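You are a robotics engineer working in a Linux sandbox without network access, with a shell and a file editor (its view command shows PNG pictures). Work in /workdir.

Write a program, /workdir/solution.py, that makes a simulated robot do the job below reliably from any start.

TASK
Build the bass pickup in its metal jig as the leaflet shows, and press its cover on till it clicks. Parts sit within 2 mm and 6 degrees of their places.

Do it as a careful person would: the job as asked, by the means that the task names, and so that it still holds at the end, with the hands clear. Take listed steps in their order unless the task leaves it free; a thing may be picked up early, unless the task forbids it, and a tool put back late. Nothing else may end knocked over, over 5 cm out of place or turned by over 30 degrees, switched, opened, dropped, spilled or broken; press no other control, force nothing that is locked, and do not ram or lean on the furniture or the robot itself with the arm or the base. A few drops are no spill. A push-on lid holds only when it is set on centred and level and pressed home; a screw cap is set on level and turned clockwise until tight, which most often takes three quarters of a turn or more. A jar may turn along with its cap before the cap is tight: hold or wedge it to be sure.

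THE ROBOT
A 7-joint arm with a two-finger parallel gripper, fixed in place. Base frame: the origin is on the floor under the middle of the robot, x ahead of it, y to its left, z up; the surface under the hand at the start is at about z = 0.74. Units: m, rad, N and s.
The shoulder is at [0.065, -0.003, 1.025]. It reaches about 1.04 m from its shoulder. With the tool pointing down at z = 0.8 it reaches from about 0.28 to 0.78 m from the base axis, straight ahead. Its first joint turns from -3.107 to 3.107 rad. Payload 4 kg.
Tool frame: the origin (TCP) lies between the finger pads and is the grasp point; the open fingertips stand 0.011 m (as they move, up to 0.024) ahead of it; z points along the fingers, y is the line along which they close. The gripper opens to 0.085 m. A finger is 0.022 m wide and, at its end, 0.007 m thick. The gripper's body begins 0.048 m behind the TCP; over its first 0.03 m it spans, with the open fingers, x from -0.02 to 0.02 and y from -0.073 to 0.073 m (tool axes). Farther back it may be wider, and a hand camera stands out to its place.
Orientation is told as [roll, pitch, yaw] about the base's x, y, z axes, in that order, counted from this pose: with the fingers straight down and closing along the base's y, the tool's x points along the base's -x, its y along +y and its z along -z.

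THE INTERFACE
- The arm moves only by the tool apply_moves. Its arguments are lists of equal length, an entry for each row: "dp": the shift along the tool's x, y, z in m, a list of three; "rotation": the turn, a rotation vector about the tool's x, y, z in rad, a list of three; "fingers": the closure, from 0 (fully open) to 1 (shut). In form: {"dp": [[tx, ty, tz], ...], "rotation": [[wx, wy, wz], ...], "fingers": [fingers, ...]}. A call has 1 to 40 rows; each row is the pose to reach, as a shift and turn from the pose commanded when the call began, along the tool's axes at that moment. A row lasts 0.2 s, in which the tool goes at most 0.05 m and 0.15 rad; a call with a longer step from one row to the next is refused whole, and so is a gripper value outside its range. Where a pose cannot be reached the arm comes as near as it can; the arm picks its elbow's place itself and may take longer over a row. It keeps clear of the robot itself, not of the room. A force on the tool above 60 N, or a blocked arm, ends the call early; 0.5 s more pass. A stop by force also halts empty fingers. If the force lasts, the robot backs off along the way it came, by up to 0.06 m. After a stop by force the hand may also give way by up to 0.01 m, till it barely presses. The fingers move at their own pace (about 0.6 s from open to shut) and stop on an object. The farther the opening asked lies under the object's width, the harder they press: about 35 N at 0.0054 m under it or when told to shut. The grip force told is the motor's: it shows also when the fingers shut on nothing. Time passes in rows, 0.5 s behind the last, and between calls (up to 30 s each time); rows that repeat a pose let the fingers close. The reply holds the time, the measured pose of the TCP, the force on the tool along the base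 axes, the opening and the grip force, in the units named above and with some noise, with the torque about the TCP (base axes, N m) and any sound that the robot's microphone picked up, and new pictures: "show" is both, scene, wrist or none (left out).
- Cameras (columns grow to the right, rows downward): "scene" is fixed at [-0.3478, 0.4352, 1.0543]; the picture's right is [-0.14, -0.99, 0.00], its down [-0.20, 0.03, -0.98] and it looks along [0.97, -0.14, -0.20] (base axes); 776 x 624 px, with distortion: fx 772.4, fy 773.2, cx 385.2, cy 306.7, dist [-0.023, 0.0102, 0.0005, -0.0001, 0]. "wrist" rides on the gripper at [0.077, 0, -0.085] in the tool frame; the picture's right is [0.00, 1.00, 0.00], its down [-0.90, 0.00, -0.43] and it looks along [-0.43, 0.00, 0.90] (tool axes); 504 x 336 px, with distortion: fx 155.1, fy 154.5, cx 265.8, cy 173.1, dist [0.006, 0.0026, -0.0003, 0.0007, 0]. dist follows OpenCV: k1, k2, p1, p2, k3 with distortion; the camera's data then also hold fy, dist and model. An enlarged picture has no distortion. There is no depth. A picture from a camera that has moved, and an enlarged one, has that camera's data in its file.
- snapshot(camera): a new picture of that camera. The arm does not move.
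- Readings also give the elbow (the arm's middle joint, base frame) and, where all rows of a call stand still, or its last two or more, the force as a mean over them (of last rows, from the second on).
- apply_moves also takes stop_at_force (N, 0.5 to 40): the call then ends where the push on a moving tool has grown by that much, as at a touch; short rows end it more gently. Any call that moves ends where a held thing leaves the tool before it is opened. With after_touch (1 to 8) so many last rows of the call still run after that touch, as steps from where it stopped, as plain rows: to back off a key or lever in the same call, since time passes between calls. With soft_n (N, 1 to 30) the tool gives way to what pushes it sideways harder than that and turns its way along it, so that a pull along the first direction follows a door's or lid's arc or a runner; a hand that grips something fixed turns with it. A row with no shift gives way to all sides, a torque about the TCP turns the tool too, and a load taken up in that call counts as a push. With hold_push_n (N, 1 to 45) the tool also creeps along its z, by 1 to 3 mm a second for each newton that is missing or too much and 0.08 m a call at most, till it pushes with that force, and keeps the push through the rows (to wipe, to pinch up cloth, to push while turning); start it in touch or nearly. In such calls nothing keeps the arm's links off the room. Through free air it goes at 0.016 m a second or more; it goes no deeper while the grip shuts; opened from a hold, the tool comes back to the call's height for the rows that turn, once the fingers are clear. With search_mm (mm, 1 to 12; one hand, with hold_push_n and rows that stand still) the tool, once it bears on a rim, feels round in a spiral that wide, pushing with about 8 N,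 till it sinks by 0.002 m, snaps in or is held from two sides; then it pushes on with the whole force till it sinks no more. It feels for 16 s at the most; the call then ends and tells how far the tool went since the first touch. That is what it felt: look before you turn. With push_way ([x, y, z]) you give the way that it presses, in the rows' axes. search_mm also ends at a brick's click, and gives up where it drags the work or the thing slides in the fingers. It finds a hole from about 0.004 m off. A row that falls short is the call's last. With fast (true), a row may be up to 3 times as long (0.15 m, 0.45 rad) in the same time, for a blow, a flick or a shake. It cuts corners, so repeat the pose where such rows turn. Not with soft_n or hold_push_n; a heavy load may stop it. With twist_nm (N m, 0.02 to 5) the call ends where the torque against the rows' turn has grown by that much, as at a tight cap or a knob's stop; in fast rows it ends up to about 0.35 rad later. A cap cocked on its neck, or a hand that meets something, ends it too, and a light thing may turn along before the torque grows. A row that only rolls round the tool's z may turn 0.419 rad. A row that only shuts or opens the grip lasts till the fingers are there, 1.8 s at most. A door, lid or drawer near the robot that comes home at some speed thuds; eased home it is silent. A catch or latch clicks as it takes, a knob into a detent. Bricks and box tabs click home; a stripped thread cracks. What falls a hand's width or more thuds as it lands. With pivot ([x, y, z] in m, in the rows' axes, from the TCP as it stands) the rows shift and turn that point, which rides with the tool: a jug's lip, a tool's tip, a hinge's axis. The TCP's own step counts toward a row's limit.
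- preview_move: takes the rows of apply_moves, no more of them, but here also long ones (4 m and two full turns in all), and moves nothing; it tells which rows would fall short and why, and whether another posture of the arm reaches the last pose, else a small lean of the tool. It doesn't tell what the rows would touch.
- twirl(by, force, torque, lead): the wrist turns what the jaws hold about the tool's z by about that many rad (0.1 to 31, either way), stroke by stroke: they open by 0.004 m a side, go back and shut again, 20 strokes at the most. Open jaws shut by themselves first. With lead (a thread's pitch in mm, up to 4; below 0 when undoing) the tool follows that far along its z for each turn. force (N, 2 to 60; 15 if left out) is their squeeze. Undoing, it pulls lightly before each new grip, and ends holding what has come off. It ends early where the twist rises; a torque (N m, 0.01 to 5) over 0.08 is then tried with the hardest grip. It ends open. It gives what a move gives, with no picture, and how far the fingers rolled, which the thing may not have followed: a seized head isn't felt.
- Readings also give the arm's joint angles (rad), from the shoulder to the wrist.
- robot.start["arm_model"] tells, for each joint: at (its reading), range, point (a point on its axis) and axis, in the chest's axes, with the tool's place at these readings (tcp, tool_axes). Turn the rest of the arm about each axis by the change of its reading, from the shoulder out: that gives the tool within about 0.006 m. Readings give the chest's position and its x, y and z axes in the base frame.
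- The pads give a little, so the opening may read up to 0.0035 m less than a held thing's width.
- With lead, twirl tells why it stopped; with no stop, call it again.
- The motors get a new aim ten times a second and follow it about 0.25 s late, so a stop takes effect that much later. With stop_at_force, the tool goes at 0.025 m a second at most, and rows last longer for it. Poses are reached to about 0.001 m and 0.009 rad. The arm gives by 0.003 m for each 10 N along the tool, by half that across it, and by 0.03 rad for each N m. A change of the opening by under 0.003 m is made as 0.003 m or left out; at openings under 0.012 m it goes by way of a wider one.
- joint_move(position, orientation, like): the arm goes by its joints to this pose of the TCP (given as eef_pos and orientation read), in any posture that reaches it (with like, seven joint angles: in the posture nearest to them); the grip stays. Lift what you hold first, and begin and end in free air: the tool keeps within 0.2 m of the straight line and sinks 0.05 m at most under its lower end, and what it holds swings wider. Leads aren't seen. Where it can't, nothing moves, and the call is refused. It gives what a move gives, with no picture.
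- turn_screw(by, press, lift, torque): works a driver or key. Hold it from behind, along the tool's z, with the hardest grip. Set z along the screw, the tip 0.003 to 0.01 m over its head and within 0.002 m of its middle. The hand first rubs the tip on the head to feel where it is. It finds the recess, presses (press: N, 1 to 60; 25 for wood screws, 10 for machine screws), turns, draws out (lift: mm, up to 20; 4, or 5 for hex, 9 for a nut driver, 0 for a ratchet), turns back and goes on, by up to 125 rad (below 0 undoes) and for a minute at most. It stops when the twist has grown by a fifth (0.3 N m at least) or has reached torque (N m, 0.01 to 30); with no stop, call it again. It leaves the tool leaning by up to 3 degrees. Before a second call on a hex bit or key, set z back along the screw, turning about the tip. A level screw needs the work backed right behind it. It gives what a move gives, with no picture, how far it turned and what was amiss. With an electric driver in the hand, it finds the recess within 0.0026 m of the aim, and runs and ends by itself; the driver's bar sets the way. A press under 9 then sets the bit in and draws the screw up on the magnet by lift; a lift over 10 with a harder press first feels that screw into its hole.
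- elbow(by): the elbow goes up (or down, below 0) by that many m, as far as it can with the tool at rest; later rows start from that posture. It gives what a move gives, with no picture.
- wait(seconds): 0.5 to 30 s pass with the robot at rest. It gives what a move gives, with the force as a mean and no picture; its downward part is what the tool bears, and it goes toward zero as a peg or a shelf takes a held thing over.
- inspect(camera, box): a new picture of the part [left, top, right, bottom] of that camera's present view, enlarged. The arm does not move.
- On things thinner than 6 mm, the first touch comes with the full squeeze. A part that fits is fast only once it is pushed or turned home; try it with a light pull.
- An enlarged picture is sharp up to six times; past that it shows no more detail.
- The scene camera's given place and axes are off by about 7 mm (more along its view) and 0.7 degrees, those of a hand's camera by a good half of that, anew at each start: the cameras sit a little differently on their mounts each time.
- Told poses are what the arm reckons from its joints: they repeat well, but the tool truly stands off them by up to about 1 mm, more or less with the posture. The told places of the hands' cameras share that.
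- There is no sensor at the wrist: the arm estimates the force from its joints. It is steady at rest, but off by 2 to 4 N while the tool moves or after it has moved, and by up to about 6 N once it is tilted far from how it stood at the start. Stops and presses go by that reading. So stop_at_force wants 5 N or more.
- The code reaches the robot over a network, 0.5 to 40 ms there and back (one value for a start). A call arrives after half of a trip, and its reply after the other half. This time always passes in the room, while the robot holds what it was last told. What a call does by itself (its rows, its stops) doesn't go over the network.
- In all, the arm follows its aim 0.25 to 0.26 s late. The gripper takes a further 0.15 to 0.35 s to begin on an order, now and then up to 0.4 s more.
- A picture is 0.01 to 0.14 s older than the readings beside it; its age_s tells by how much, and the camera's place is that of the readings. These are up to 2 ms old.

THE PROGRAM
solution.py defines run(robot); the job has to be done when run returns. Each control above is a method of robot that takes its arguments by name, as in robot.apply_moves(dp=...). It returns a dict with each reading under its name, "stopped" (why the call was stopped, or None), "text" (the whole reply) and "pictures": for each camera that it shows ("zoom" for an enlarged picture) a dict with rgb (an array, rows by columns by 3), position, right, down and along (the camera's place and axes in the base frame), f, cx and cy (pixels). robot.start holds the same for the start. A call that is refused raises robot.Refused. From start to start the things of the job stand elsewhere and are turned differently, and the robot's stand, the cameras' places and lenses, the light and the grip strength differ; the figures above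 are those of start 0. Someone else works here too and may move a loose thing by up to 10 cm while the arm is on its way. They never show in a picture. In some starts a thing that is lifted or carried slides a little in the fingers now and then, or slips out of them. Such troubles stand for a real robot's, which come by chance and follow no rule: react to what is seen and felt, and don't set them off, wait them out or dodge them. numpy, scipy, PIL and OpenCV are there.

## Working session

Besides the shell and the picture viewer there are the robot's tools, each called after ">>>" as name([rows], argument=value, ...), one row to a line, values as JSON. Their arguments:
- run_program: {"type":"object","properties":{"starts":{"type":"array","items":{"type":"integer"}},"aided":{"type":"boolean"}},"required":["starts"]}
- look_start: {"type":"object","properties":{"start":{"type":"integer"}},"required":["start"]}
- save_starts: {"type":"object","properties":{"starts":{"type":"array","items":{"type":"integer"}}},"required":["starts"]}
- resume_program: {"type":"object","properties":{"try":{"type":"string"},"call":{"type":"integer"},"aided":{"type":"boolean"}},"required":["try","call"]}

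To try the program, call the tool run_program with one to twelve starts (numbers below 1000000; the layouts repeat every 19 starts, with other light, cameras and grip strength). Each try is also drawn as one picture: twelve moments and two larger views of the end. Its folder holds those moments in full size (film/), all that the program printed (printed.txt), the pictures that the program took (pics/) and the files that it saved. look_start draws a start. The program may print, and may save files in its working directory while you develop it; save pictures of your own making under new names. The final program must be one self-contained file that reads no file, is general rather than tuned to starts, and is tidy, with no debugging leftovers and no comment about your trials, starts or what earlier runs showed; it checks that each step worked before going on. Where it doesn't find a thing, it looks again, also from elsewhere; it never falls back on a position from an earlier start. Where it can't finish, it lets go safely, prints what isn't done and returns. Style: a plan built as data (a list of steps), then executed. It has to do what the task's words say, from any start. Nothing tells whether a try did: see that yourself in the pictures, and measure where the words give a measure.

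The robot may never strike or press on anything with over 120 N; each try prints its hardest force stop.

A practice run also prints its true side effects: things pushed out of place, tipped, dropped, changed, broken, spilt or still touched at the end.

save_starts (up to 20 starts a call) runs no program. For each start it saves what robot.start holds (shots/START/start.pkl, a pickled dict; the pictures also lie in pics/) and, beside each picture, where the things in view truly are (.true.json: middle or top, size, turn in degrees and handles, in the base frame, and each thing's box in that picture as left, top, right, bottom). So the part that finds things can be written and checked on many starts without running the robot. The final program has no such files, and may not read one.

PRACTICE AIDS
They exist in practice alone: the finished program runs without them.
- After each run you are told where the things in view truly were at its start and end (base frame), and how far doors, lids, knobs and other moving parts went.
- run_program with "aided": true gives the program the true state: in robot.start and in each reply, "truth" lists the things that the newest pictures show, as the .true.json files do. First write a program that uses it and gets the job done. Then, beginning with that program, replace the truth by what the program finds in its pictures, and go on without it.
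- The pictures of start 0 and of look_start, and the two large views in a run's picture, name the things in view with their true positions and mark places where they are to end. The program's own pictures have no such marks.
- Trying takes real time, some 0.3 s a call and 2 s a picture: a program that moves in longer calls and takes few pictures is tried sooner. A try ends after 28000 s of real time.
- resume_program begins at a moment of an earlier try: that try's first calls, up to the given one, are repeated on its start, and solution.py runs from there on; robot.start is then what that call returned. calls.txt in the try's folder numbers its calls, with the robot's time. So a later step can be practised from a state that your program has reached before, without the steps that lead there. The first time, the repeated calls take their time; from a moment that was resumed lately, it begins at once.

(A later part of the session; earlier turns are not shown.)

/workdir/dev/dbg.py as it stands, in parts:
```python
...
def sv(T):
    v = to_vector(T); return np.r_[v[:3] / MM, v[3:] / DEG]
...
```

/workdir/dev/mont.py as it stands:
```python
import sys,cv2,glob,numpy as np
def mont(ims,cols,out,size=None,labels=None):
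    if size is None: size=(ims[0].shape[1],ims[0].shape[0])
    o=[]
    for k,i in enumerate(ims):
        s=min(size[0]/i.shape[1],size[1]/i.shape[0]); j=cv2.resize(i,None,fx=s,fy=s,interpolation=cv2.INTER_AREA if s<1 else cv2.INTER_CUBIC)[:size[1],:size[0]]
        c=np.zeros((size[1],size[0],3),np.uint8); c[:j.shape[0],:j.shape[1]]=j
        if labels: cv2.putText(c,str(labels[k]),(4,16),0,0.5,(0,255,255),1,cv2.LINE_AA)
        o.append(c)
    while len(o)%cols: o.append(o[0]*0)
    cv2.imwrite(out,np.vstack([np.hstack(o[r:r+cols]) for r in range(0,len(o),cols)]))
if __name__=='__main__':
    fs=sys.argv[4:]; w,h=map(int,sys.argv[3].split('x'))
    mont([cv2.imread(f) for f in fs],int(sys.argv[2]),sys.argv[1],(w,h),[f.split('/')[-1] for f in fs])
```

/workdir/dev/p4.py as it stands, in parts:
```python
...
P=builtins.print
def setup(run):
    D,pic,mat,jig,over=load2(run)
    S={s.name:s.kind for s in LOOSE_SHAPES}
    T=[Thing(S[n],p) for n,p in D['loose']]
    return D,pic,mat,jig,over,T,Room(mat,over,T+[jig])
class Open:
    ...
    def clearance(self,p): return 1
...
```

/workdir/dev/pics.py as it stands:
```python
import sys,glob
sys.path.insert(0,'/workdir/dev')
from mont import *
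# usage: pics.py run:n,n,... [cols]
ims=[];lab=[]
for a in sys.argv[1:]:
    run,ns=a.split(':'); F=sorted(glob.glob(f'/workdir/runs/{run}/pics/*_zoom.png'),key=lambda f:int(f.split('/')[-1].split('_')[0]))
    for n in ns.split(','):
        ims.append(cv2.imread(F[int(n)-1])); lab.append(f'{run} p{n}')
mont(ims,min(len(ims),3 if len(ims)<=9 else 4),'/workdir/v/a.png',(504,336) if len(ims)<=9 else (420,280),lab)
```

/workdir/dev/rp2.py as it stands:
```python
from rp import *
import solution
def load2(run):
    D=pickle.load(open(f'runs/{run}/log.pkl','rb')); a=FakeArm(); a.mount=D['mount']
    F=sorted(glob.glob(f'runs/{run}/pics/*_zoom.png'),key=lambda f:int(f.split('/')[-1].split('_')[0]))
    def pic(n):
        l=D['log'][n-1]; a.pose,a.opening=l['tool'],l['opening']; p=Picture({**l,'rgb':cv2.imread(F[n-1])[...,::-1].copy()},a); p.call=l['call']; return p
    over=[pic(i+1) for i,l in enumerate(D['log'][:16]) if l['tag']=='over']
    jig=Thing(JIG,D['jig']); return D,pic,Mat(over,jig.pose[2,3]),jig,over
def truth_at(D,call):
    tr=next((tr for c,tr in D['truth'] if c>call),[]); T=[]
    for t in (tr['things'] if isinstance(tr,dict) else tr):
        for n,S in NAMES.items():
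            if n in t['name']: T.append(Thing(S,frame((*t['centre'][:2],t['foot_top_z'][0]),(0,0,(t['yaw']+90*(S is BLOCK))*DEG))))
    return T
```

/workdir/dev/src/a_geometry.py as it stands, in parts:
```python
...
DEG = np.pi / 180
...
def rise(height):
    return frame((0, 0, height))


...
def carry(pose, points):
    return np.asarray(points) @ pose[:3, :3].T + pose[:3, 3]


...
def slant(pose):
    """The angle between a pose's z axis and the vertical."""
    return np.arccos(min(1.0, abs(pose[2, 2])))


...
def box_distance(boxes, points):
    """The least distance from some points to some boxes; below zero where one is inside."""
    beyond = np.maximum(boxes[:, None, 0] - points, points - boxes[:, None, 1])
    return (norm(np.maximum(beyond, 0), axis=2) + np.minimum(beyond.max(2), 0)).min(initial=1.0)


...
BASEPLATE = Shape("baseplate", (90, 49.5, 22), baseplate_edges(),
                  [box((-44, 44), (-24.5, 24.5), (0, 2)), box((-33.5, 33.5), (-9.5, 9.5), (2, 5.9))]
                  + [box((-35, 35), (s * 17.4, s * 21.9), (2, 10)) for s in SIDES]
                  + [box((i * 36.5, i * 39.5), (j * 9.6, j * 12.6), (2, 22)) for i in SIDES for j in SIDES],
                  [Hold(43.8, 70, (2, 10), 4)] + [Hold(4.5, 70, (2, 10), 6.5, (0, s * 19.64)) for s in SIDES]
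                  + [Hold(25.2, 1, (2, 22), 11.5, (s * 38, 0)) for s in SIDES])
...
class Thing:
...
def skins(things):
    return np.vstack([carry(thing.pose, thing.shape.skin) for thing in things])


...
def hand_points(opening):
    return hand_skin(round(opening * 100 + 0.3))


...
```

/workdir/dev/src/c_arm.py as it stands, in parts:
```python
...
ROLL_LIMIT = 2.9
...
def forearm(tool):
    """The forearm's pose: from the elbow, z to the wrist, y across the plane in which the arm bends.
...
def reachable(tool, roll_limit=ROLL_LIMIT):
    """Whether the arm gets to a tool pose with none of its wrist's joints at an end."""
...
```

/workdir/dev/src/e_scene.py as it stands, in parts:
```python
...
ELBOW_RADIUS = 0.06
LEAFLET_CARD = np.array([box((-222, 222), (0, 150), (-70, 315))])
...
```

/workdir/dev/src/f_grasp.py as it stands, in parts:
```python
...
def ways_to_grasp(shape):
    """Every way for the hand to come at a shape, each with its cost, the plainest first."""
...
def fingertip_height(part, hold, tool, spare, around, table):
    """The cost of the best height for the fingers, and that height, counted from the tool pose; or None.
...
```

View /workdir/v/a.png

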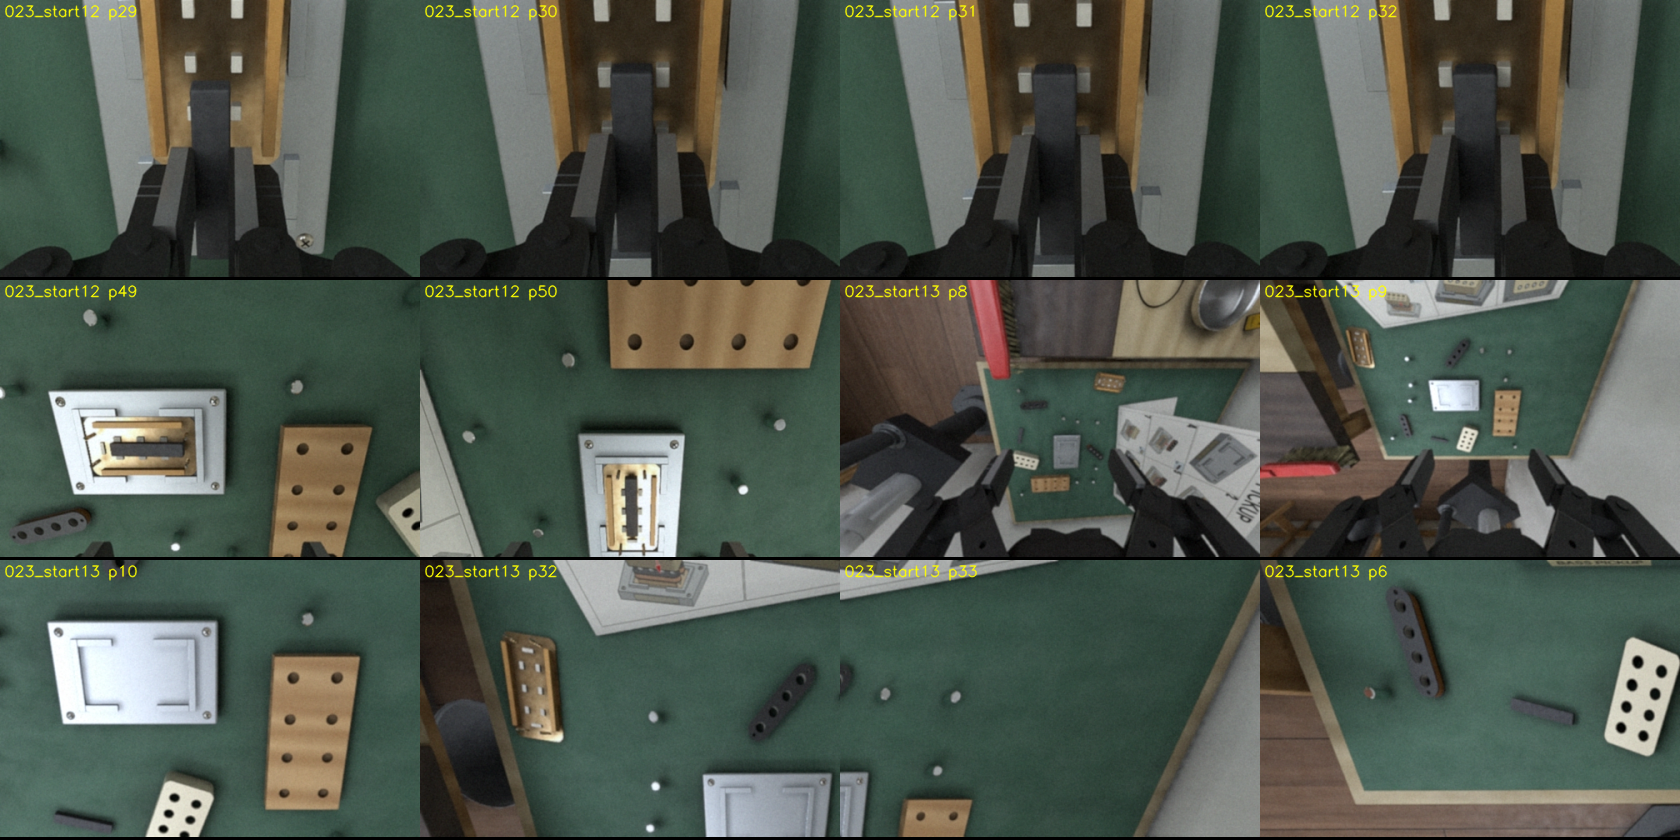

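```bash
cd /workdir; cat > dev/p7.py <<'E'
from p4 import *
import collections
D,pic,mat,jig,over,T,room=setup(sys.argv[1]); b=next(t for t in T if t.shape is BASEPLATE); oth=[t for t in T+[jig] if t is not b]
P(sv(inv(mat.pose)@b.pose)); around=skins(oth); around=around[norm(around-b.pose[:3,3],axis=1)<.2]; R=[]; C=collections.Counter()
for cost,hold,turn,fingers,spare in ways_to_grasp(b.shape):
    part=Thing(b.shape,b.pose@turn); tool=part.pose@hold.pose@fingers
    if not(reachable(tool,ROLL_LIMIT-.15) and reachable(rise(.056)@tool,ROLL_LIMIT-.15)): C['reach']+=1; continue
    f=fingertip_height(part,hold,tool,spare,around,room.table)
    if not f: C['tips',hold.width]+=1; continue
    tool=rise(f[1])@tool; h=carry(tool,hand_points(hold.width+spare)); C['room']+=1
    cl=[min(room.clearance(h+[0,0,z]) for z in (0,.026,.052)),box_distance(LEAFLET_CARD,carry(inv(room.leaflet),h)),room.clearance(forearm(tool)[None,:3,3])-ELBOW_RADIUS]
    hm=carry(inv(mat.pose),h); k=np.argmin([room.clearance(p[None]) for p in h[::7]])*7
    R.append((min(cl),cl,hold.width,cost,slant(tool)/DEG,hm[k],hm[:,0].min()))
P(C)
for r in sorted(R,key=lambda r:-r[0])[:5]: P(np.array(r[1])*1e3,r[2],round(r[3],1),round(r[4]),r[5]*1e3,round(r[6]*1e3))
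for y in (.1,.25,.36): P(y,[int(1e3*max([x for x in np.arange(.2,.45,.002) if room.clearance(carry(mat.pose,[(-x,y,z)]))>0])) for z in (.01,.04,.07,.09,.11,.13,.16,.2,.25,.3)])
E
python3 dev/p7.py 023_start13; python3 dev/pics.py 023_start13:8,14; python3 -c "
import cv2; cv2.imwrite('/workdir/v/a.png',cv2.resize(cv2.imread('/workdir/v/a.png'),None,fx=1.4,fy=1.4))"
```

```text
[-305.19  356.1     0.98   -0.     -0.     81.92]
Counter({'reach': 8268, 'room': 1582, ('tips', 0.0045000000000000005): 828, ('tips', 0.0252): 566, ('tips', 0.0438): 456})
[-16.33  13.05 182.95] 0.0045000000000000005 15.6 18 [-285.72  307.09  197.14] -342
[-16.33  13.05 182.95] 0.0045000000000000005 17.6 18 [-285.72  307.09  197.14] -341
[-16.37  11.64 183.51] 0.0045000000000000005 19.7 22 [-286.15  368.34  166.6 ] -340
[-16.37  11.64 183.51] 0.0045000000000000005 21.7 22 [-286.15  368.34  166.6 ] -339
[-16.67  32.68 182.34] 0.0045000000000000005 17.2 22 [-285.69  290.64  206.31] -344
0.1 [354, 354, 354, 354, 324, 324, 324, 324, 284, 334]
0.25 [354, 354, 354, 354, 344, 344, 344, 344, 344, 344]
0.36 [354, 354, 354, 354, 344, 344, 344, 344, 344, 334]
```

View /workdir/v/a.png

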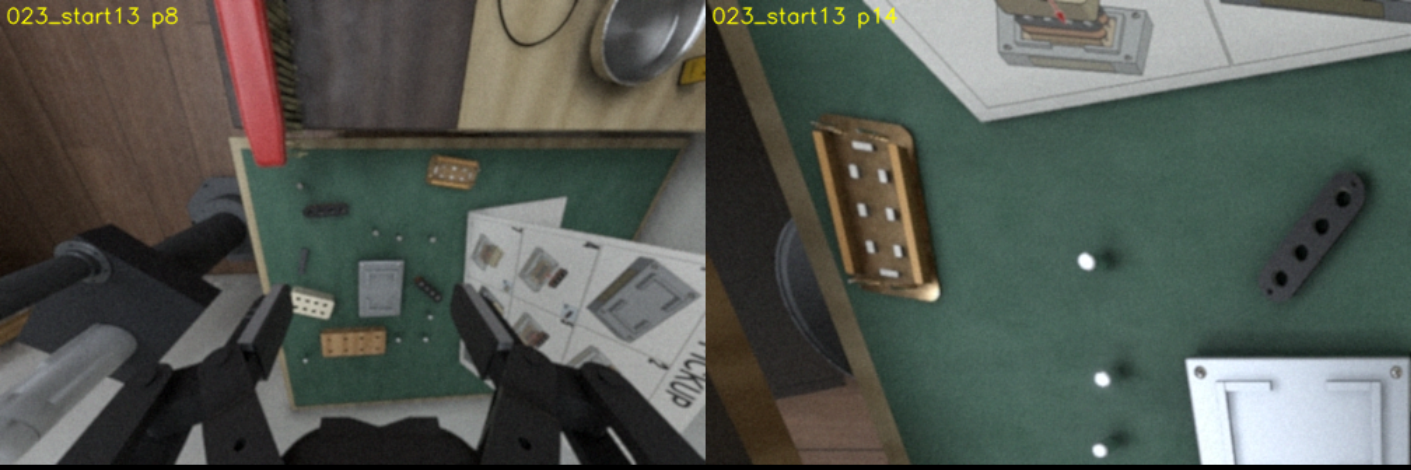

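```bash
cd /workdir; wc -l dev/src/*.py; cat dev/build.sh; cat dev/src/a_geometry.py dev/src/b_picture.py
```

```text
  302 dev/src/a_geometry.py
  186 dev/src/b_picture.py
  145 dev/src/c_arm.py
   41 dev/src/d_calib.py
  315 dev/src/e_scene.py
   99 dev/src/f_grasp.py
  513 dev/src/g_job.py
 1601 total
#!/bin/bash
cd /workdir
if [ "$1" = final ]; then cat dev/src/[a-z]_*.py | grep -v '#DBG' | python3 -c "
import sys,re; sys.stdout.write(re.sub(r'\n{4,}', '\n\n\n', sys.stdin.read()))" > solution.py
else cat dev/src/[a-z]_*.py dev/dbg.py $1 > solution.py; fi
python3 -c "import solution"
"""Builds a bass pickup in its jig, in the leaflet's order, and presses the cover on till it clicks.

The wrist camera surveys the mat and is calibrated on the jig. Parts are found by fitting their edges
to its pictures. Each one is picked up, measured in the fingers, lined up with what is already in the
jig, set in under a force limit and checked before the next one. Lengths are in metres, except for the
drawings of the parts and of the hand, which are in millimetres.
"""
import functools
import itertools
from dataclasses import dataclass

import cv2
import numpy as np
from numpy.linalg import inv, norm
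from scipy import ndimage
from scipy.spatial.transform import Rotation

MM = 1e-3
DEG = np.pi / 180
SIDES = (1, -1)


class Trouble(Exception):
    """Something did not go as it should."""


# ---------------------------------------------------------------- poses and boxes

def frame(xyz=(0, 0, 0), turn=(0, 0, 0)):
    """The pose at xyz, turned by a rotation vector."""
    pose = np.eye(4)
    pose[:3, :3] = cv2.Rodrigues(np.array(turn, float))[0]
    pose[:3, 3] = xyz
    return pose


def spin(yaw):
    return frame(turn=(0, 0, yaw))


def rise(height):
    return frame((0, 0, height))


def to_pose(vector):
    return frame(vector[:3], vector[3:6])


def to_vector(pose):
    return np.r_[pose[:3, 3], Rotation.from_matrix(pose[:3, :3]).as_rotvec()]


def carry(pose, points):
    return np.asarray(points) @ pose[:3, :3].T + pose[:3, 3]


def wrap(angle):
    return (angle + np.pi) % (2 * np.pi) - np.pi


def heading(pose):
    return np.arctan2(pose[1, 0], pose[0, 0])


def slant(pose):
    """The angle between a pose's z axis and the vertical."""
    return np.arccos(min(1.0, abs(pose[2, 2])))


def apart(a, b):
    """The horizontal distance between two poses."""
    return norm(a[:2, 3] - b[:2, 3])


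def box(x, y, z):
    """A box as its lowest and highest corner, from three spans in mm."""
    return np.sort(np.array([x, y, z], float), axis=1).T * MM


def corners(bounds):
    return np.array(list(itertools.product(*np.transpose(bounds))))


def skin(boxes, spacing):
    """Points all over the faces of some boxes."""
    points = []
    for low, high in boxes:
        ticks = [np.linspace(a, b, int((b - a) / spacing) + 2) for a, b in zip(low, high)]
        grid = np.stack(np.meshgrid(*ticks), -1).reshape(-1, 3)
        points.append(grid[(np.isclose(grid, low) | np.isclose(grid, high)).any(1)])
    return np.vstack(points)


def box_distance(boxes, points):
    """The least distance from some points to some boxes; below zero where one is inside."""
    beyond = np.maximum(boxes[:, None, 0] - points, points - boxes[:, None, 1])
    return (norm(np.maximum(beyond, 0), axis=2) + np.minimum(beyond.max(2), 0)).min(initial=1.0)


def screened(boxes, eye, points):
    """For each point, whether one of the boxes stands between it and the eye."""
    rays = points - eye + 1e-12
    cuts = (boxes[:, :, None] - eye) / rays
    enter, leave = cuts.min(1).max(2), cuts.max(1).min(2)
    return ((enter < leave) & (enter > 0) & (enter < 0.995)).any(0)


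def least_squares(residuals, size, rounds=2):
    """Gauss-Newton from zero; residuals(x) gives the residuals and their weights."""
    x = np.zeros(size)
    for _ in range(rounds):
        error, weight = residuals(x)
        slope = np.array([residuals(x + 1e-6 * axis)[0] - error for axis in np.eye(size)]).T / 1e-6
        x = x - np.linalg.solve(slope.T @ (slope * weight[:, None]), slope.T @ (weight * error))
    return x


# ---------------------------------------------------------------- drawings of the parts
# A part's origin is the middle of its foot and its x axis runs along it. An edge is a row of
# points, each with the edge's direction there.

def line(a, b, count):
    a, b = np.array(a, float), np.array(b, float)
    along = (np.arange(count)[:, None] + 0.5) / count
    return np.c_[(a + along * (b - a)) * MM, np.tile((b - a) / norm(b - a), (count, 1))]


def arc(x, y, z, radius, count, start=0, end=360):
    angle = (start + (np.arange(count) + 0.5) / count * (end - start)) * DEG
    cos, sin = np.cos(angle), np.sin(angle)
    return np.c_[np.c_[x + radius * cos, y + radius * sin, z + 0 * cos] * MM, -sin, cos, 0 * cos]


def rectangle(x, y, z, half_x, half_y, count_x, count_y, corner=0.7):
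    a, b = half_x - corner, half_y - corner
    return np.vstack([line((x + s * a, y + s * half_y, z), (x - s * a, y + s * half_y, z), count_x) for s in SIDES]
                     + [line((x + s * half_x, y - s * b, z), (x + s * half_x, y + s * b, z), count_y) for s in SIDES])


class Hold:
    """A way to pinch a part: two faces this far apart, this long and spanning some heights, and how high
    the fingertips best stand on them. The faces may lie off the part's middle, and across it."""

    def __init__(self, width, length, heights, tips, middle=(0, 0), turn=0):
        self.width, self.slide = width * MM, max(length / 2 - 11, 8) * MM
        self.pose = frame(np.r_[middle, tips] * MM, (0, 0, turn * DEG))
        faces = [box((-length / 2, length / 2), (y, y), np.subtract(heights, tips)) for y in (-width / 2, width / 2)]
        self.faces = np.array([np.unique(skin([face], 1.5 * MM), axis=0) for face in faces])


class Shape:
    """A kind of thing: its size, its edges (the outline first), the boxes that make it up, and its holds.

    Gleams are streaks of light that help to find it, but not to measure it.
    A part that has fallen over is a shape of its own. It names the upright kind, and the pose within
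    itself that has to be set flat on the mat for it to be upright again."""

    def __init__(self, name, size, edges, boxes=None, holds=(), gleams=(), kind=None, righting=None):
        edges = list(edges)
        self.name, self.holds, self.kind, self.righting = name, holds, kind or self, righting
        self.size = np.array(size) * MM
        self.outline, self.edges, self.pattern = edges[0], np.vstack(edges), np.vstack([*edges, *gleams])
        self.bounds = box((-size[0] / 2, size[0] / 2), (-size[1] / 2, size[1] / 2), (0, size[2]))
        self.boxes = np.array(boxes or [self.bounds])
        self.skin = skin(self.boxes, 4 * MM)


COLUMNS = (-28.5, -9.5, 9.5, 28.5)
ROW = 11.1
JIG_TOP = 17.9
RAIL_TOP = 23.0


def jig_edges():
    yield rectangle(0, 0, 16.8, 69.71, 44.81, 30, 20, 3)
    for i, j in itertools.product(SIDES, SIDES):
        yield arc(i * 60.89, j * 35.94, 18.8, 3.99, 12)
        yield line((i * 17.24, j * 26.4, RAIL_TOP), (i * 17.24, j * 29.8, RAIL_TOP), 3)
        for x, y in ((45.55, 25.44), (51.03, 30.79)):
            yield line((i * x, 0, RAIL_TOP), (i * x, j * (y - 1), RAIL_TOP), 8)
            yield line((i * 18.2, j * y, RAIL_TOP), (i * (x - 1), j * y, RAIL_TOP), 10)


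def baseplate_edges():
    yield rectangle(0, 0, 2, 45, 24.75, 20, 12, 8)
    for s in SIDES:
        yield rectangle(0, s * 19.64, 10, 35, 2.28, 16, 2)
        yield rectangle(s * 32.07, 0, 5.9, 1.47, 4.98, 2, 8)
        for x in (-19, 0, 19):
            yield rectangle(x, s * 7.74, 5.9, 2.96, 1.78, 5, 2)


def bobbin_edges():
    yield np.vstack([line((s * 31.2, s * 10.7, 12), (-s * 31.2, s * 10.7, 12), 24) for s in SIDES]
                    + [arc(s * 31.2, 0, 12, 10.7, 16, -90 * s, 180 - 90 * s) for s in SIDES])
    for x, radius, count in [(38, 1.8, 8), (-38, 1.8, 8)] + [(x, 4.91, 20) for x in COLUMNS]:
        yield arc(x, 0, 12, radius, count)


JIG = Shape("jig", (140, 90, RAIL_TOP), jig_edges(),
            [box((-70, 70), (-45, 45), (0, 16.8)), box((-68, 68), (-43, 43), (16, JIG_TOP))]
            + [box((i * 45.6, i * 51), (-30.8, 30.8), (JIG_TOP, RAIL_TOP)) for i in SIDES]
            + [box((i * 17.3, i * 51), (j * 25.5, j * 30.8), (JIG_TOP, RAIL_TOP)) for i in SIDES for j in SIDES])
BLOCK = Shape("pole block", (150, 73, 16),
              [rectangle(0, 0, 16, 75.1, 36.4, 40, 20, 2)]
              + [arc(2 * x, s * 19, 16, 5, 12) for x in COLUMNS for s in SIDES])
BASEPLATE = Shape("baseplate", (90, 49.5, 22), baseplate_edges(),
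                  [box((-44, 44), (-24.5, 24.5), (0, 2)), box((-33.5, 33.5), (-9.5, 9.5), (2, 5.9))]
                  + [box((-35, 35), (s * 17.4, s * 21.9), (2, 10)) for s in SIDES]
                  + [box((i * 36.5, i * 39.5), (j * 9.6, j * 12.6), (2, 22)) for i in SIDES for j in SIDES],
                  [Hold(43.8, 70, (2, 10), 4)] + [Hold(4.5, 70, (2, 10), 6.5, (0, s * 19.64)) for s in SIDES]
                  + [Hold(25.2, 1, (2, 22), 11.5, (s * 38, 0)) for s in SIDES])
BAR = Shape("ferrite bar", (59.3, 10.7, 8), [rectangle(0, 0, 8, 29.62, 5.36, 30, 10)],
            holds=[Hold(10.7, 59.3, (0, 8), 3), Hold(59.3, 3, (0, 7.5), 2, turn=90)])
BOBBIN = Shape("bobbin", (83.8, 21.4, 12), bobbin_edges(),
               [box((-34, 34), (-10.7, 10.7), (0, 12)), box((-41.9, 41.9), (-6, 6), (0, 12))],
               [Hold(21.4, 62.4, (0, 12), 6)])
POLE = Shape("pole piece", (9.5, 9.5, 22), [arc(0, 0, 21.5, 4.3, 24)], holds=[Hold(9.5, 0, (0, 21), 12)])
COVER = Shape("cover", (89.7, 49.4, 22),
              [rectangle(0, 0, 22, 44.85, 24.7, 24, 12, 8)] + [arc(x, s * ROW, 22, 5.28, 16) for x in COLUMNS for s in SIDES],
              [box((-44.85, 44.85), (-18, 18), (0, 22)), box((-38, 38), (-24.7, 24.7), (0, 22))],
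              [Hold(49.4, 72, (0, 22), 10)])
BAR_ON_SIDE = Shape("ferrite bar", (59.3, 8, 10.7), [rectangle(0, 0, 10.7, 29.62, 4, 30, 8)],
                    holds=[Hold(59.3, 2, (0, 10), 3, turn=90), Hold(8, 59.3, (0, 10.7), 4)],
                    kind=BAR, righting=frame((0, -4 * MM, 0), (-60 * DEG, 0, 0)) @ frame((0, -5 * MM, 0)))
LYING_POLE = Shape("pole piece", (22, 9.5, 9.5), [rectangle(0, 0, 7, 10.7, 3.6, 16, 8)],
                   holds=[Hold(9.5, 20, (4.75, 4.75), 0.5), Hold(22, 2, (1, 8), 2, turn=90)],
                   gleams=[line((-9, y, 7.5), (9, y, 7.5), 10) for y in (-1.8, 0, 1.8)],
                   kind=POLE, righting=frame((-11 * MM, 0, 4.75 * MM), (0, 90 * DEG, 0)))

# A pole seen from close by, from its -x side. Over the mat it mirrors the green, and only its top stands out.
POLE_TOP = np.vstack([arc(0, 0, 21.03, 4.8, 24, 90, 270), arc(0, 0, 22, 3.83, 14, -55, 55)])
POLE_IN_HAND = np.vstack([arc(0, 0, 22, 3.83, 40), arc(0, 0, 21.03, 4.8, 14, 100, 260), arc(0, 0, 0.3, 4.75, 14, 125, 235)])


@dataclass(eq=False)
class Thing:
    shape: Shape
    pose: np.ndarray

    def corners(self, margin=0.0):
        return carry(self.pose, corners(self.shape.bounds + [[-margin, -margin, 0], [margin, margin, 0]]))

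    def gap(self, points):
        return box_distance(self.shape.boxes, carry(inv(self.pose), points))

    @property
    def top(self):
        return self.pose @ rise(self.shape.size[2])

    @property
    def middle(self):
        return carry(self.pose, (0, 0, 2 * MM))


def skins(things):
    return np.vstack([carry(thing.pose, thing.shape.skin) for thing in things])


# ---------------------------------------------------------------- drawing of the hand

FULL_OPENING = 0.085
FINGERS_DOWN = np.diag([-1.0, 1.0, -1.0, 1.0])


def tip_reach(opening):
    """How far the fingertips stand ahead of the TCP; they swing forward as they shut."""
    return np.sqrt(0.0575 ** 2 - (opening / 2 - 0.0055) ** 2) - 0.033


def fingertips_on(place):
    """The tool pose at which the shut fingertips just touch a place from above."""
    return place @ rise(tip_reach(0)) @ FINGERS_DOWN


@functools.lru_cache(256)
def hand_boxes(opening):
    pad, tip = opening / 2 / MM, tip_reach(opening) / MM
    boxes = [box((-20, 20), (-40, 40), (-110, -48)), box((-46, 46), (-46, 46), (-300, -110)),
             box((-38, 38), (-38, 38), (-110, -68)), box((-58, 100), (-17, 17), (-115, -72)),
             box((0, 80), (-46, 46), (-160, -135))]
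    for s in SIDES:
        boxes += [box((-11, 11), (s * pad, s * (pad + 7)), (tip - 6, tip)),
                  box((-11, 11), (s * pad, s * (pad + 13)), (tip - 38, tip - 6)),
                  box((-20, 20), (s * pad, s * (63 + pad / 4)), (-110, tip - 38))]
    return np.array(boxes)


@functools.cache
def hand_skin(opening_cm):
    return skin(hand_boxes(opening_cm / 100), 0.014)


def hand_points(opening):
    return hand_skin(round(opening * 100 + 0.3))


def hand_gap(boxes, tool, points):
    """The least distance from the hand's boxes to some points."""
    near = carry(inv(tool), points)
    by_fingers = (abs(near) < [0.026, 0.09, 0.06]).all(1) & (near[:, 2] < 0.032)
    return box_distance(boxes, near[by_fingers | (near[:, 2] < -0.06)])

# ---------------------------------------------------------------- pictures

def told_pose(shot):
    """The camera's pose that comes with a picture."""
    axes = np.transpose([shot["right"], shot["down"], shot["along"]])
    return frame(shot["position"], Rotation.from_matrix(axes).as_rotvec())


def slopes(image):
    return [cv2.Scharr(image, -1, dx, 1 - dx, scale=1 / 32) for dx in (1, 0)]


def edge_field(tones, blur):
    """The direction of the edge at each pixel, as a complex number whose angle is doubled so that signs drop out."""
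    gx, gy = slopes(tones)
    field = ((gy - 1j * gx) ** 2).sum(2)
    return ndimage.gaussian_filter(field / (abs(field) + 0.25 ** 2), blur)


def disc(radius):
    size = 2 * int(round(radius)) + 1
    return cv2.getStructuringElement(cv2.MORPH_ELLIPSE, (size, size))


class Picture:
    """A picture from the wrist camera, with the pose and opening that the hand had."""

    def __init__(self, shot, arm):
        self.arm, self.tool, self.opening = arm, arm.pose, arm.opening
        self.rgb, self.f = shot["rgb"], shot["f"]
        self.centre = np.array([shot["cx"], shot["cy"]]) - 0.5
        self.size = np.array(self.rgb.shape[1::-1])
        r, g, b = cv2.split(cv2.GaussianBlur(np.sqrt(self.rgb.astype(np.float32) + 4), (0, 0), 0.8))
        self.tones = cv2.merge([(r + g + b) / 3, 1.5 * (g - r), g - b])
        self.slopes = slopes(self.tones)
        self.tint = cv2.GaussianBlur(np.where(g > 0.99 * b, 2 * np.log(g / r), 0), (0, 0), 0.7)

    @property
    def camera(self):
        return self.tool @ self.arm.mount

    def pixels(self, seen):
        """The pixels of points given in the camera's frame."""
        return self.centre + self.f * seen[..., :2] / np.maximum(seen[..., 2:], 1e-4)

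    def project(self, points):
        return self.pixels(carry(inv(self.camera), points))

    def on_plane(self, pixels, z):
        """The points at height z that lie under some pixels."""
        camera = self.camera
        rays = np.c_[(pixels - self.centre) / self.f, np.ones(len(pixels))] @ camera[:3, :3].T
        return camera[:3, 3] + rays * (camera[2, 3] - z) / np.maximum(-rays[:, 2:], 0.2)

    def sample(self, mask, points):
        """A mask's values at the pixels of some points; False outside the picture."""
        pixels = np.rint(np.clip(self.project(points), -1, self.size)).astype(int) + 1
        return np.pad(mask, 1)[pixels[..., 1], pixels[..., 0]]

    def silhouettes(self, things, margin):
        mask = np.zeros(self.rgb.shape[:2], np.uint8)
        for thing in things:
            points = thing.corners(margin)
            if carry(inv(self.camera), points)[:, 2].min() > 0.02:
                cv2.fillConvexPoly(mask, cv2.convexHull(np.rint(self.project(points)).astype(np.int32)), 1)
        return mask > 0

    def pixel_size(self, pose):
        return carry(inv(self.camera), pose[:3, 3])[2] / self.f

    def shows(self, points, blockers=()):
        """For each point, whether it is in the picture and not behind the hand or one of the blockers."""
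        pixels, eye = self.project(points), self.camera[:3, 3]
        shown = ((pixels > 3) & (pixels < self.size - 4)).all(1)
        hand = hand_boxes(self.opening) + [[-MM / 2], [MM / 2]]
        solids = [(self.tool, hand[hand[:, 1, 0] < 0.04])] + [(t.pose, t.shape.boxes) for t in blockers]
        for pose, boxes in solids:
            back = inv(pose)
            shown &= ~screened(boxes, carry(back, eye), carry(back, points))
        return shown

    def match(self, seen_from, edges, scale):
        """Looks across each edge point for the picture's edge, within about scale metres.

        Gives the pixels found, the edges' normals, and how clear each edge is (0 to 1)."""
        seen = carry(seen_from, edges[:, :3])
        pixels = self.pixels(seen)
        along = self.pixels(carry(seen_from, edges[:, :3] + 1e-4 * edges[:, 3:])) - pixels
        along /= norm(along, axis=1, keepdims=True) + 1e-12
        normal = along[:, ::-1] * [1, -1]
        spread = np.clip(scale * self.f / np.median(seen[:, 2]), 0.7, 20)
        steps = np.arange(-np.ceil(2.5 * spread), np.ceil(2.5 * spread) + 0.1, 0.5)
        probes = (pixels[:, None] + steps[:, None] * normal[:, None]).astype(np.float32)
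        gx, gy = (cv2.remap(slope, probes, None, cv2.INTER_LINEAR) for slope in self.slopes)
        across, lengthwise = (norm(gx * way[:, :1, None] + gy * way[:, 1:, None], axis=2) for way in (normal, along))
        left, middle, right = across[:, :-2], across[:, 1:-1], across[:, 2:]
        peak = (middle >= left) & (middle > right) & (middle > 2 * lengthwise[:, 1:-1])
        clear = peak * middle ** 2 / (middle ** 2 + 0.15 ** 2)
        best = np.arange(len(edges)), (clear * np.exp(-0.5 * (steps[1:-1] / spread) ** 2)).argmax(1)
        bend = np.maximum(2 * middle[best] - left[best] - right[best], 1e-6)
        shift = steps[1:-1][best[1]] + np.clip(0.25 * (right[best] - left[best]) / bend, -0.5, 0.5)
        return pixels + shift[:, None] * normal, normal, clear[best]

    def misfit(self, seen_from, edges, matched, scale):
        """How far, in metres, each edge point lies from its match, and the weight that it deserves."""
        pixels, normal, clear = matched
        seen = carry(seen_from, edges[:, :3])
        pixel = abs(seen[:, 2].mean()) / self.f
        error = ((self.pixels(seen) - pixels) * normal).sum(1) * pixel
        return error, clear / (1 + (error / (0.6 * max(scale, 0.7 * pixel))) ** 2)

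    def agreement(self, pose, edges, scale=0.25 * MM):
        """How well each edge point of a thing at this pose is borne out (0 to 1)."""
        seen_from = inv(self.camera) @ pose
        tolerance = max(2 * scale, 1.2 * seen_from[2, 3] / self.f)
        return self.misfit(seen_from, edges, self.match(seen_from, edges, scale), tolerance)[1]

    def new_edges(self, known):
        """The picture's edge field without the edges of some known things, and with a blank border."""
        field, drawn = edge_field(self.tones, 1.5), np.zeros((*self.size[::-1], 2), np.float32)
        for thing in known:
            edges = thing.shape.edges
            edges = edges[self.shows(carry(thing.pose, edges[:, :3]), [other for other in known if other is not thing])]
            for a, b in zip(*(self.project(carry(thing.pose, edges[:, :3] + s * 1.5 * MM * edges[:, 3:])) for s in SIDES)):
                angle = 2 * np.arctan2(*(b - a)[::-1])
                cv2.line(drawn, np.rint(a).astype(int), np.rint(b).astype(int), (np.cos(angle), np.sin(angle)), 4)
        return np.pad(field * (1 - np.clip((field / (abs(field) + 1e-9) * (drawn @ [1, -1j])).real, 0, 1)), 1)

    def support(self, field, poses, edges):
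        """For many poses at once, roughly how well a thing's edges are borne out."""
        seen_from = inv(self.camera) @ poses
        here, ahead = (self.pixels(points @ seen_from[:, :3, :3].transpose(0, 2, 1) + seen_from[:, None, :3, 3])
                       for points in (edges[:, :3], edges[:, :3] + MM * edges[:, 3:]))
        ways = ((ahead - here) @ [1, 1j]) ** 2
        pixels = np.rint(np.clip(here, -1, self.size)).astype(int) + 1
        return (field[pixels[..., 1], pixels[..., 0]] * ways.conj() / (abs(ways) + 1e-9)).real.mean(1)


EDGE_NOISE = 0.4 * MM
FINE = (0.6 * MM, 0.4 * MM, 0.25 * MM, 0.2 * MM)
COARSE = (2 * MM, 1.4 * MM, 0.9 * MM) + FINE


def slack(x, y, z, roll, pitch, yaw):
    """How far a pose may be from its guess, along and about its own axes, in mm and degrees."""
    return np.array([x * MM, y * MM, z * MM, roll * DEG, pitch * DEG, yaw * DEG]) + 1e-6


def fit(pictures, edges, guess, leeway, scales=FINE, blockers=()):
    """Moves a guessed pose till the edges lie on the pictures'. Gives it, and the share that do."""
    views = [(p, edges[p.shows(carry(guess, edges[:, :3]), blockers)]) for p in pictures]
    views = [(p, inv(p.camera) @ guess, shown) for p, shown in views if len(shown) >= 8]
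    if not views:
        return guess, 0.0
    moved = np.zeros(6)
    for scale in scales:
        matches = [p.match(seen_from @ to_pose(moved), shown, scale) for p, seen_from, shown in views]

        def residuals(x):
            step = to_pose(moved + x)
            errors, weights = zip(*(p.misfit(seen_from @ step, shown, matched, scale)
                                    for (p, seen_from, shown), matched in zip(views, matches)))
            return (np.r_[np.concatenate(errors) / EDGE_NOISE, (moved + x) / leeway],
                    np.r_[np.concatenate(weights), np.ones(6)])

        moved = moved + least_squares(residuals, 6)
    pose = guess @ to_pose(moved)
    return pose, np.concatenate([p.agreement(pose, shown) for p, _, shown in views]).mean()


def best_guess(picture, edges, guesses, scale, blockers=()):
    """Of some poses, the one whose edges lie best on the picture's."""
    shown = edges[picture.shows(carry(guesses[len(guesses) // 2], edges[:, :3]), blockers)]
    shown = shown[::len(shown) // 100 + 1]
    if len(shown) < 8:
        return guesses[len(guesses) // 2]
    return max(guesses, key=lambda pose: picture.agreement(pose, shown, scale).sum())


def shifted(pose, span, step, height_span=0.0):
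    """The poses on a grid around one, along its own axes."""
    ticks = np.arange(-span, span + 1e-9, step)
    heights = np.arange(-height_span, height_span + 1e-9, 2 * step)
    return [pose @ frame(xyz) for xyz in itertools.product(ticks, ticks, heights)]
```

```bash
cd /workdir; cat dev/src/c_arm.py dev/src/d_calib.py
```

```text
# ---------------------------------------------------------------- the arm

SHOULDER = np.array([0.06, 0.0, 1.025])
UPPER_ARM, FOREARM, WRIST_BEHIND_TCP = 0.4208, 0.3143, 0.3095
REACH = 0.72
ROLL_LIMIT = 2.9


def posture(tool):
    """A tool pose as place, lean and yaw; the yaw is counted as the last joint would wind to it."""
    axis = np.cross([0, 0, -1.0], tool[:3, 2])
    lean = axis / np.sinc(slant(tool) / np.pi)
    yaw = heading(frame(turn=-lean) @ tool @ FINGERS_DOWN)
    return np.r_[tool[:3, 3], lean[:2], neutral_yaw(tool) + wrap(yaw - neutral_yaw(tool))]


def from_posture(p):
    return frame(p[:3], (p[3], p[4], 0)) @ spin(p[5]) @ FINGERS_DOWN


def wrist_centre(tool):
    return carry(tool, (0, 0, -WRIST_BEHIND_TCP))


def neutral_yaw(tool):
    """The yaw at which the last joint is in the middle of its range, with the tool at this place."""
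    x, y, _ = wrist_centre(tool) - SHOULDER
    return np.arctan2(y, x) - np.pi


def forearm(tool):
    """The forearm's pose: from the elbow, z to the wrist, y across the plane in which the arm bends.

    Left to itself, the arm keeps its shoulder, its elbow and the tool's axis in one plane."""
    span = min(norm(wrist_centre(tool) - SHOULDER), REACH)
    out = (wrist_centre(tool) - SHOULDER) / norm(wrist_centre(tool) - SHOULDER)
    down = tool[:3, 2] - (tool[:3, 2] @ out) * out
    down /= norm(down)
    dip = np.arccos(min(1.0, (span ** 2 + FOREARM ** 2 - UPPER_ARM ** 2) / (2 * span * FOREARM)))
    z, x = np.cos(dip) * out + np.sin(dip) * down, np.cos(dip) * down - np.sin(dip) * out
    return np.vstack([np.c_[x, np.cross(z, x), z, wrist_centre(tool) - FOREARM * z], [0, 0, 0, 1]])


def reachable(tool, roll_limit=ROLL_LIMIT):
    """Whether the arm gets to a tool pose with none of its wrist's joints at an end."""
    if not 0.25 < norm(wrist_centre(tool) - SHOULDER) < REACH or slant(tool) > 64 * DEG or tool[2, 2] > 0:
        return False
    wrist = forearm(tool)[:3, :3].T @ tool[:3, :3]
    yaw = posture(tool)[5] - neutral_yaw(tool)
    roll = yaw + wrap(np.arctan2(wrist[1, 0], -wrist[1, 1]) - yaw)
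    return wrist[2, 2] > np.cos(1.97) and max(abs(yaw), abs(roll)) < roll_limit


def within_reach(tool):
    """The tool at the same place, leaning outward as far as the arm needs to get there."""
    x, y, _ = tool[:3, 3] - SHOULDER
    for lean in np.arange(0, 46, 2) * DEG:
        leaning = frame(tool[:3, 3], lean * np.array([y, -x, 0]) / np.hypot(x, y)) @ frame(-tool[:3, 3]) @ tool
        if norm(wrist_centre(leaning) - SHOULDER) < REACH - 0.004:
            break
    return leaning


def at_height(tool, z):
    return rise(z - tool[2, 3]) @ tool


def between(start, end, stride, turn=0.12):
    """Evenly spaced tool poses from one to another, without the first."""
    a, b = posture(start), posture(end)
    count = int(max(norm((b - a)[:3]) / stride, (norm((b - a)[3:5]) + abs((b - a)[5])) / turn)) + 1
    return [from_posture(a + (b - a) * (i + 1) / count) for i in range(count)]


def path(stations, stride):
    """The rows that lead from the first of some tool poses through the others, with a pause at each."""
    return [row for a, b in zip(stations, stations[1:]) for row in between(a, b, stride) + [b]]


class Arm:
    """Moves the hand and takes pictures with its camera."""

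    def __init__(self, robot):
        self.robot = robot
        self.asked = FULL_OPENING               # the opening that the fingers go to in every move
        self.heard = []
        self.take_readings(robot.start)
        self.aim = self.pose                    # the commanded pose, from which a call's rows count
        self.lens = robot.start["pictures"]["wrist"]
        self.mount = inv(self.pose) @ told_pose(self.lens)

    def take_readings(self, reply):
        turn = Rotation.from_euler("xyz", reply["orientation"]).as_rotvec()
        self.pose = frame(reply["eef_pos"], turn) @ FINGERS_DOWN
        self.opening = max(reply["width"], 0.0)
        self.force = np.array(reply["wrist_force"])
        self.joints, self.stopped = reply["joint angles"], reply["stopped"]
        if "heard" in reply:
            self.heard.append(str(reply["heard"]))

    def send(self, rows, in_touch=False, **options):
        """Goes through tool poses, one to a row, till the last one or a stop."""
        for first in range(0, len(rows), 40):
            batch = rows[first:first + 40]
            moves = np.array([to_vector(inv(self.aim) @ row) for row in batch])
            reply = self.robot.apply_moves(dp=moves[:, :3].tolist(), rotation=moves[:, 3:].tolist(),
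                                           fingers=[1 - float(self.asked) / FULL_OPENING] * len(moves), **options)
            self.take_readings(reply)
            lag = to_vector(inv(batch[-1]) @ self.pose)
            strayed = not in_touch and (norm(lag[:3]) > 2.5 * MM or norm(lag[3:]) > DEG)
            if self.stopped or strayed or "now the measured one" in reply["text"]:
                self.aim = self.pose
                return
            self.aim = batch[-1] if in_touch else batch[-1] @ to_pose(lag / 5)

    def move(self, *stations, stride=0.025, **options):
        self.send(path([self.aim, *stations], stride), **options)

    def keep_elbow_up(self):
        if abs(self.joints[2]) > 0.5:
            self.take_readings(self.robot.elbow(by=0.4))
            self.aim = self.pose

    def feel_for_hole(self):
        self.send([self.aim] * 3, hold_push_n=8, search_mm=3)
        self.aim = self.pose

    def set_opening(self, opening):
        self.asked = min(opening, FULL_OPENING)
        self.send([self.aim] * 3, in_touch=True)

    def look(self, points=None):
        """A picture that just takes in the points, or else the whole view."""
        full = np.array(self.lens["rgb"].shape[1::-1], float)
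        low, high = np.zeros(2), full
        if points is not None:
            seen = carry(inv(self.pose @ self.mount), points)
            pixels = self.lens["f"] * seen[:, :2] / np.maximum(seen[:, 2:], 0.01) + [self.lens["cx"], self.lens["cy"]]
            low, high = np.clip(pixels.min(0), 0, full), np.clip(pixels.max(0), 0, full)
        size = full * np.clip(((high - low + 6) / full).max(), 1 / 6, 1)
        corner = np.clip((low + high - size) / 2, 0, full - size)
        reply = self.robot.inspect(camera="wrist", box=[int(edge) for edge in (*corner, *(corner + size))])
        return Picture(reply["pictures"]["zoom"], self)


# ---------------------------------------------------------------- calibration

MOUNT_LEEWAY = slack(4, 4, 9, 0.7, 0.7, 0.7)
READING_LEEWAY = slack(0.25, 0.25, 0.25, 0.05, 0.05, 0.05)


def calibrate(arm, jig, pictures):
    """Finds the camera's true place on the hand, and the jig's, from several views of the jig.

    The jig's height is known already."""
    views = []
    for picture in pictures:
        guess = best_guess(picture, JIG.edges, shifted(jig.pose, 16 * MM, 2 * MM, 20 * MM), MM)
        pose, quality = fit([picture], JIG.edges, guess, slack(2, 2, 3, 1, 1, 2), COARSE[1:])
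        if quality > 0.35:
            views.append((picture, JIG.edges[picture.shows(carry(pose, JIG.edges[:, :3]))], inv(picture.camera) @ pose))
    if len(views) < 4:
        raise Trouble("the jig is not clear enough in the pictures")

    def unpack(x):
        mount, pose = arm.mount @ to_pose(x[:6]), jig.pose @ frame(x[6:9], (0, 0, x[9]))
        strays = x[10:].reshape(-1, 6)
        return mount, pose, [inv(view[0].tool @ to_pose(stray) @ mount) @ pose for view, stray in zip(views, strays)]

    leeway = np.r_[MOUNT_LEEWAY, slack(20, 20, 0.02, 0, 0, 5)[[0, 1, 2, 5]], np.tile(READING_LEEWAY, len(views))]
    found, seen_from = np.zeros(len(leeway)), [view[2] for view in views]
    for scale, tolerance in ((0.3 * MM, 20 * MM), (0.4 * MM, 0.4 * MM), (0.25 * MM, 0.25 * MM), (0.2 * MM, 0.2 * MM)):
        matches = [picture.match(pose, edges, scale) for (picture, edges, _), pose in zip(views, seen_from)]

        def residuals(x):
            errors, weights = zip(*(picture.misfit(pose, edges, matched, tolerance) for (picture, edges, _), pose, matched
                                    in zip(views, unpack(found + x)[2], matches)))
            return (np.r_[np.concatenate(errors) / EDGE_NOISE, (found + x) / leeway],
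                    np.r_[np.concatenate(weights), np.ones(len(leeway))])

        found = found + least_squares(residuals, len(leeway), 3)
        seen_from = unpack(found)[2]
    print('strays',np.round(found[10:].reshape(-1,6)*1e3,2).tolist(), 'mount',np.round(found[:6]*1e3,2))  #DBG
    arm.mount, jig.pose, _ = unpack(found)
```

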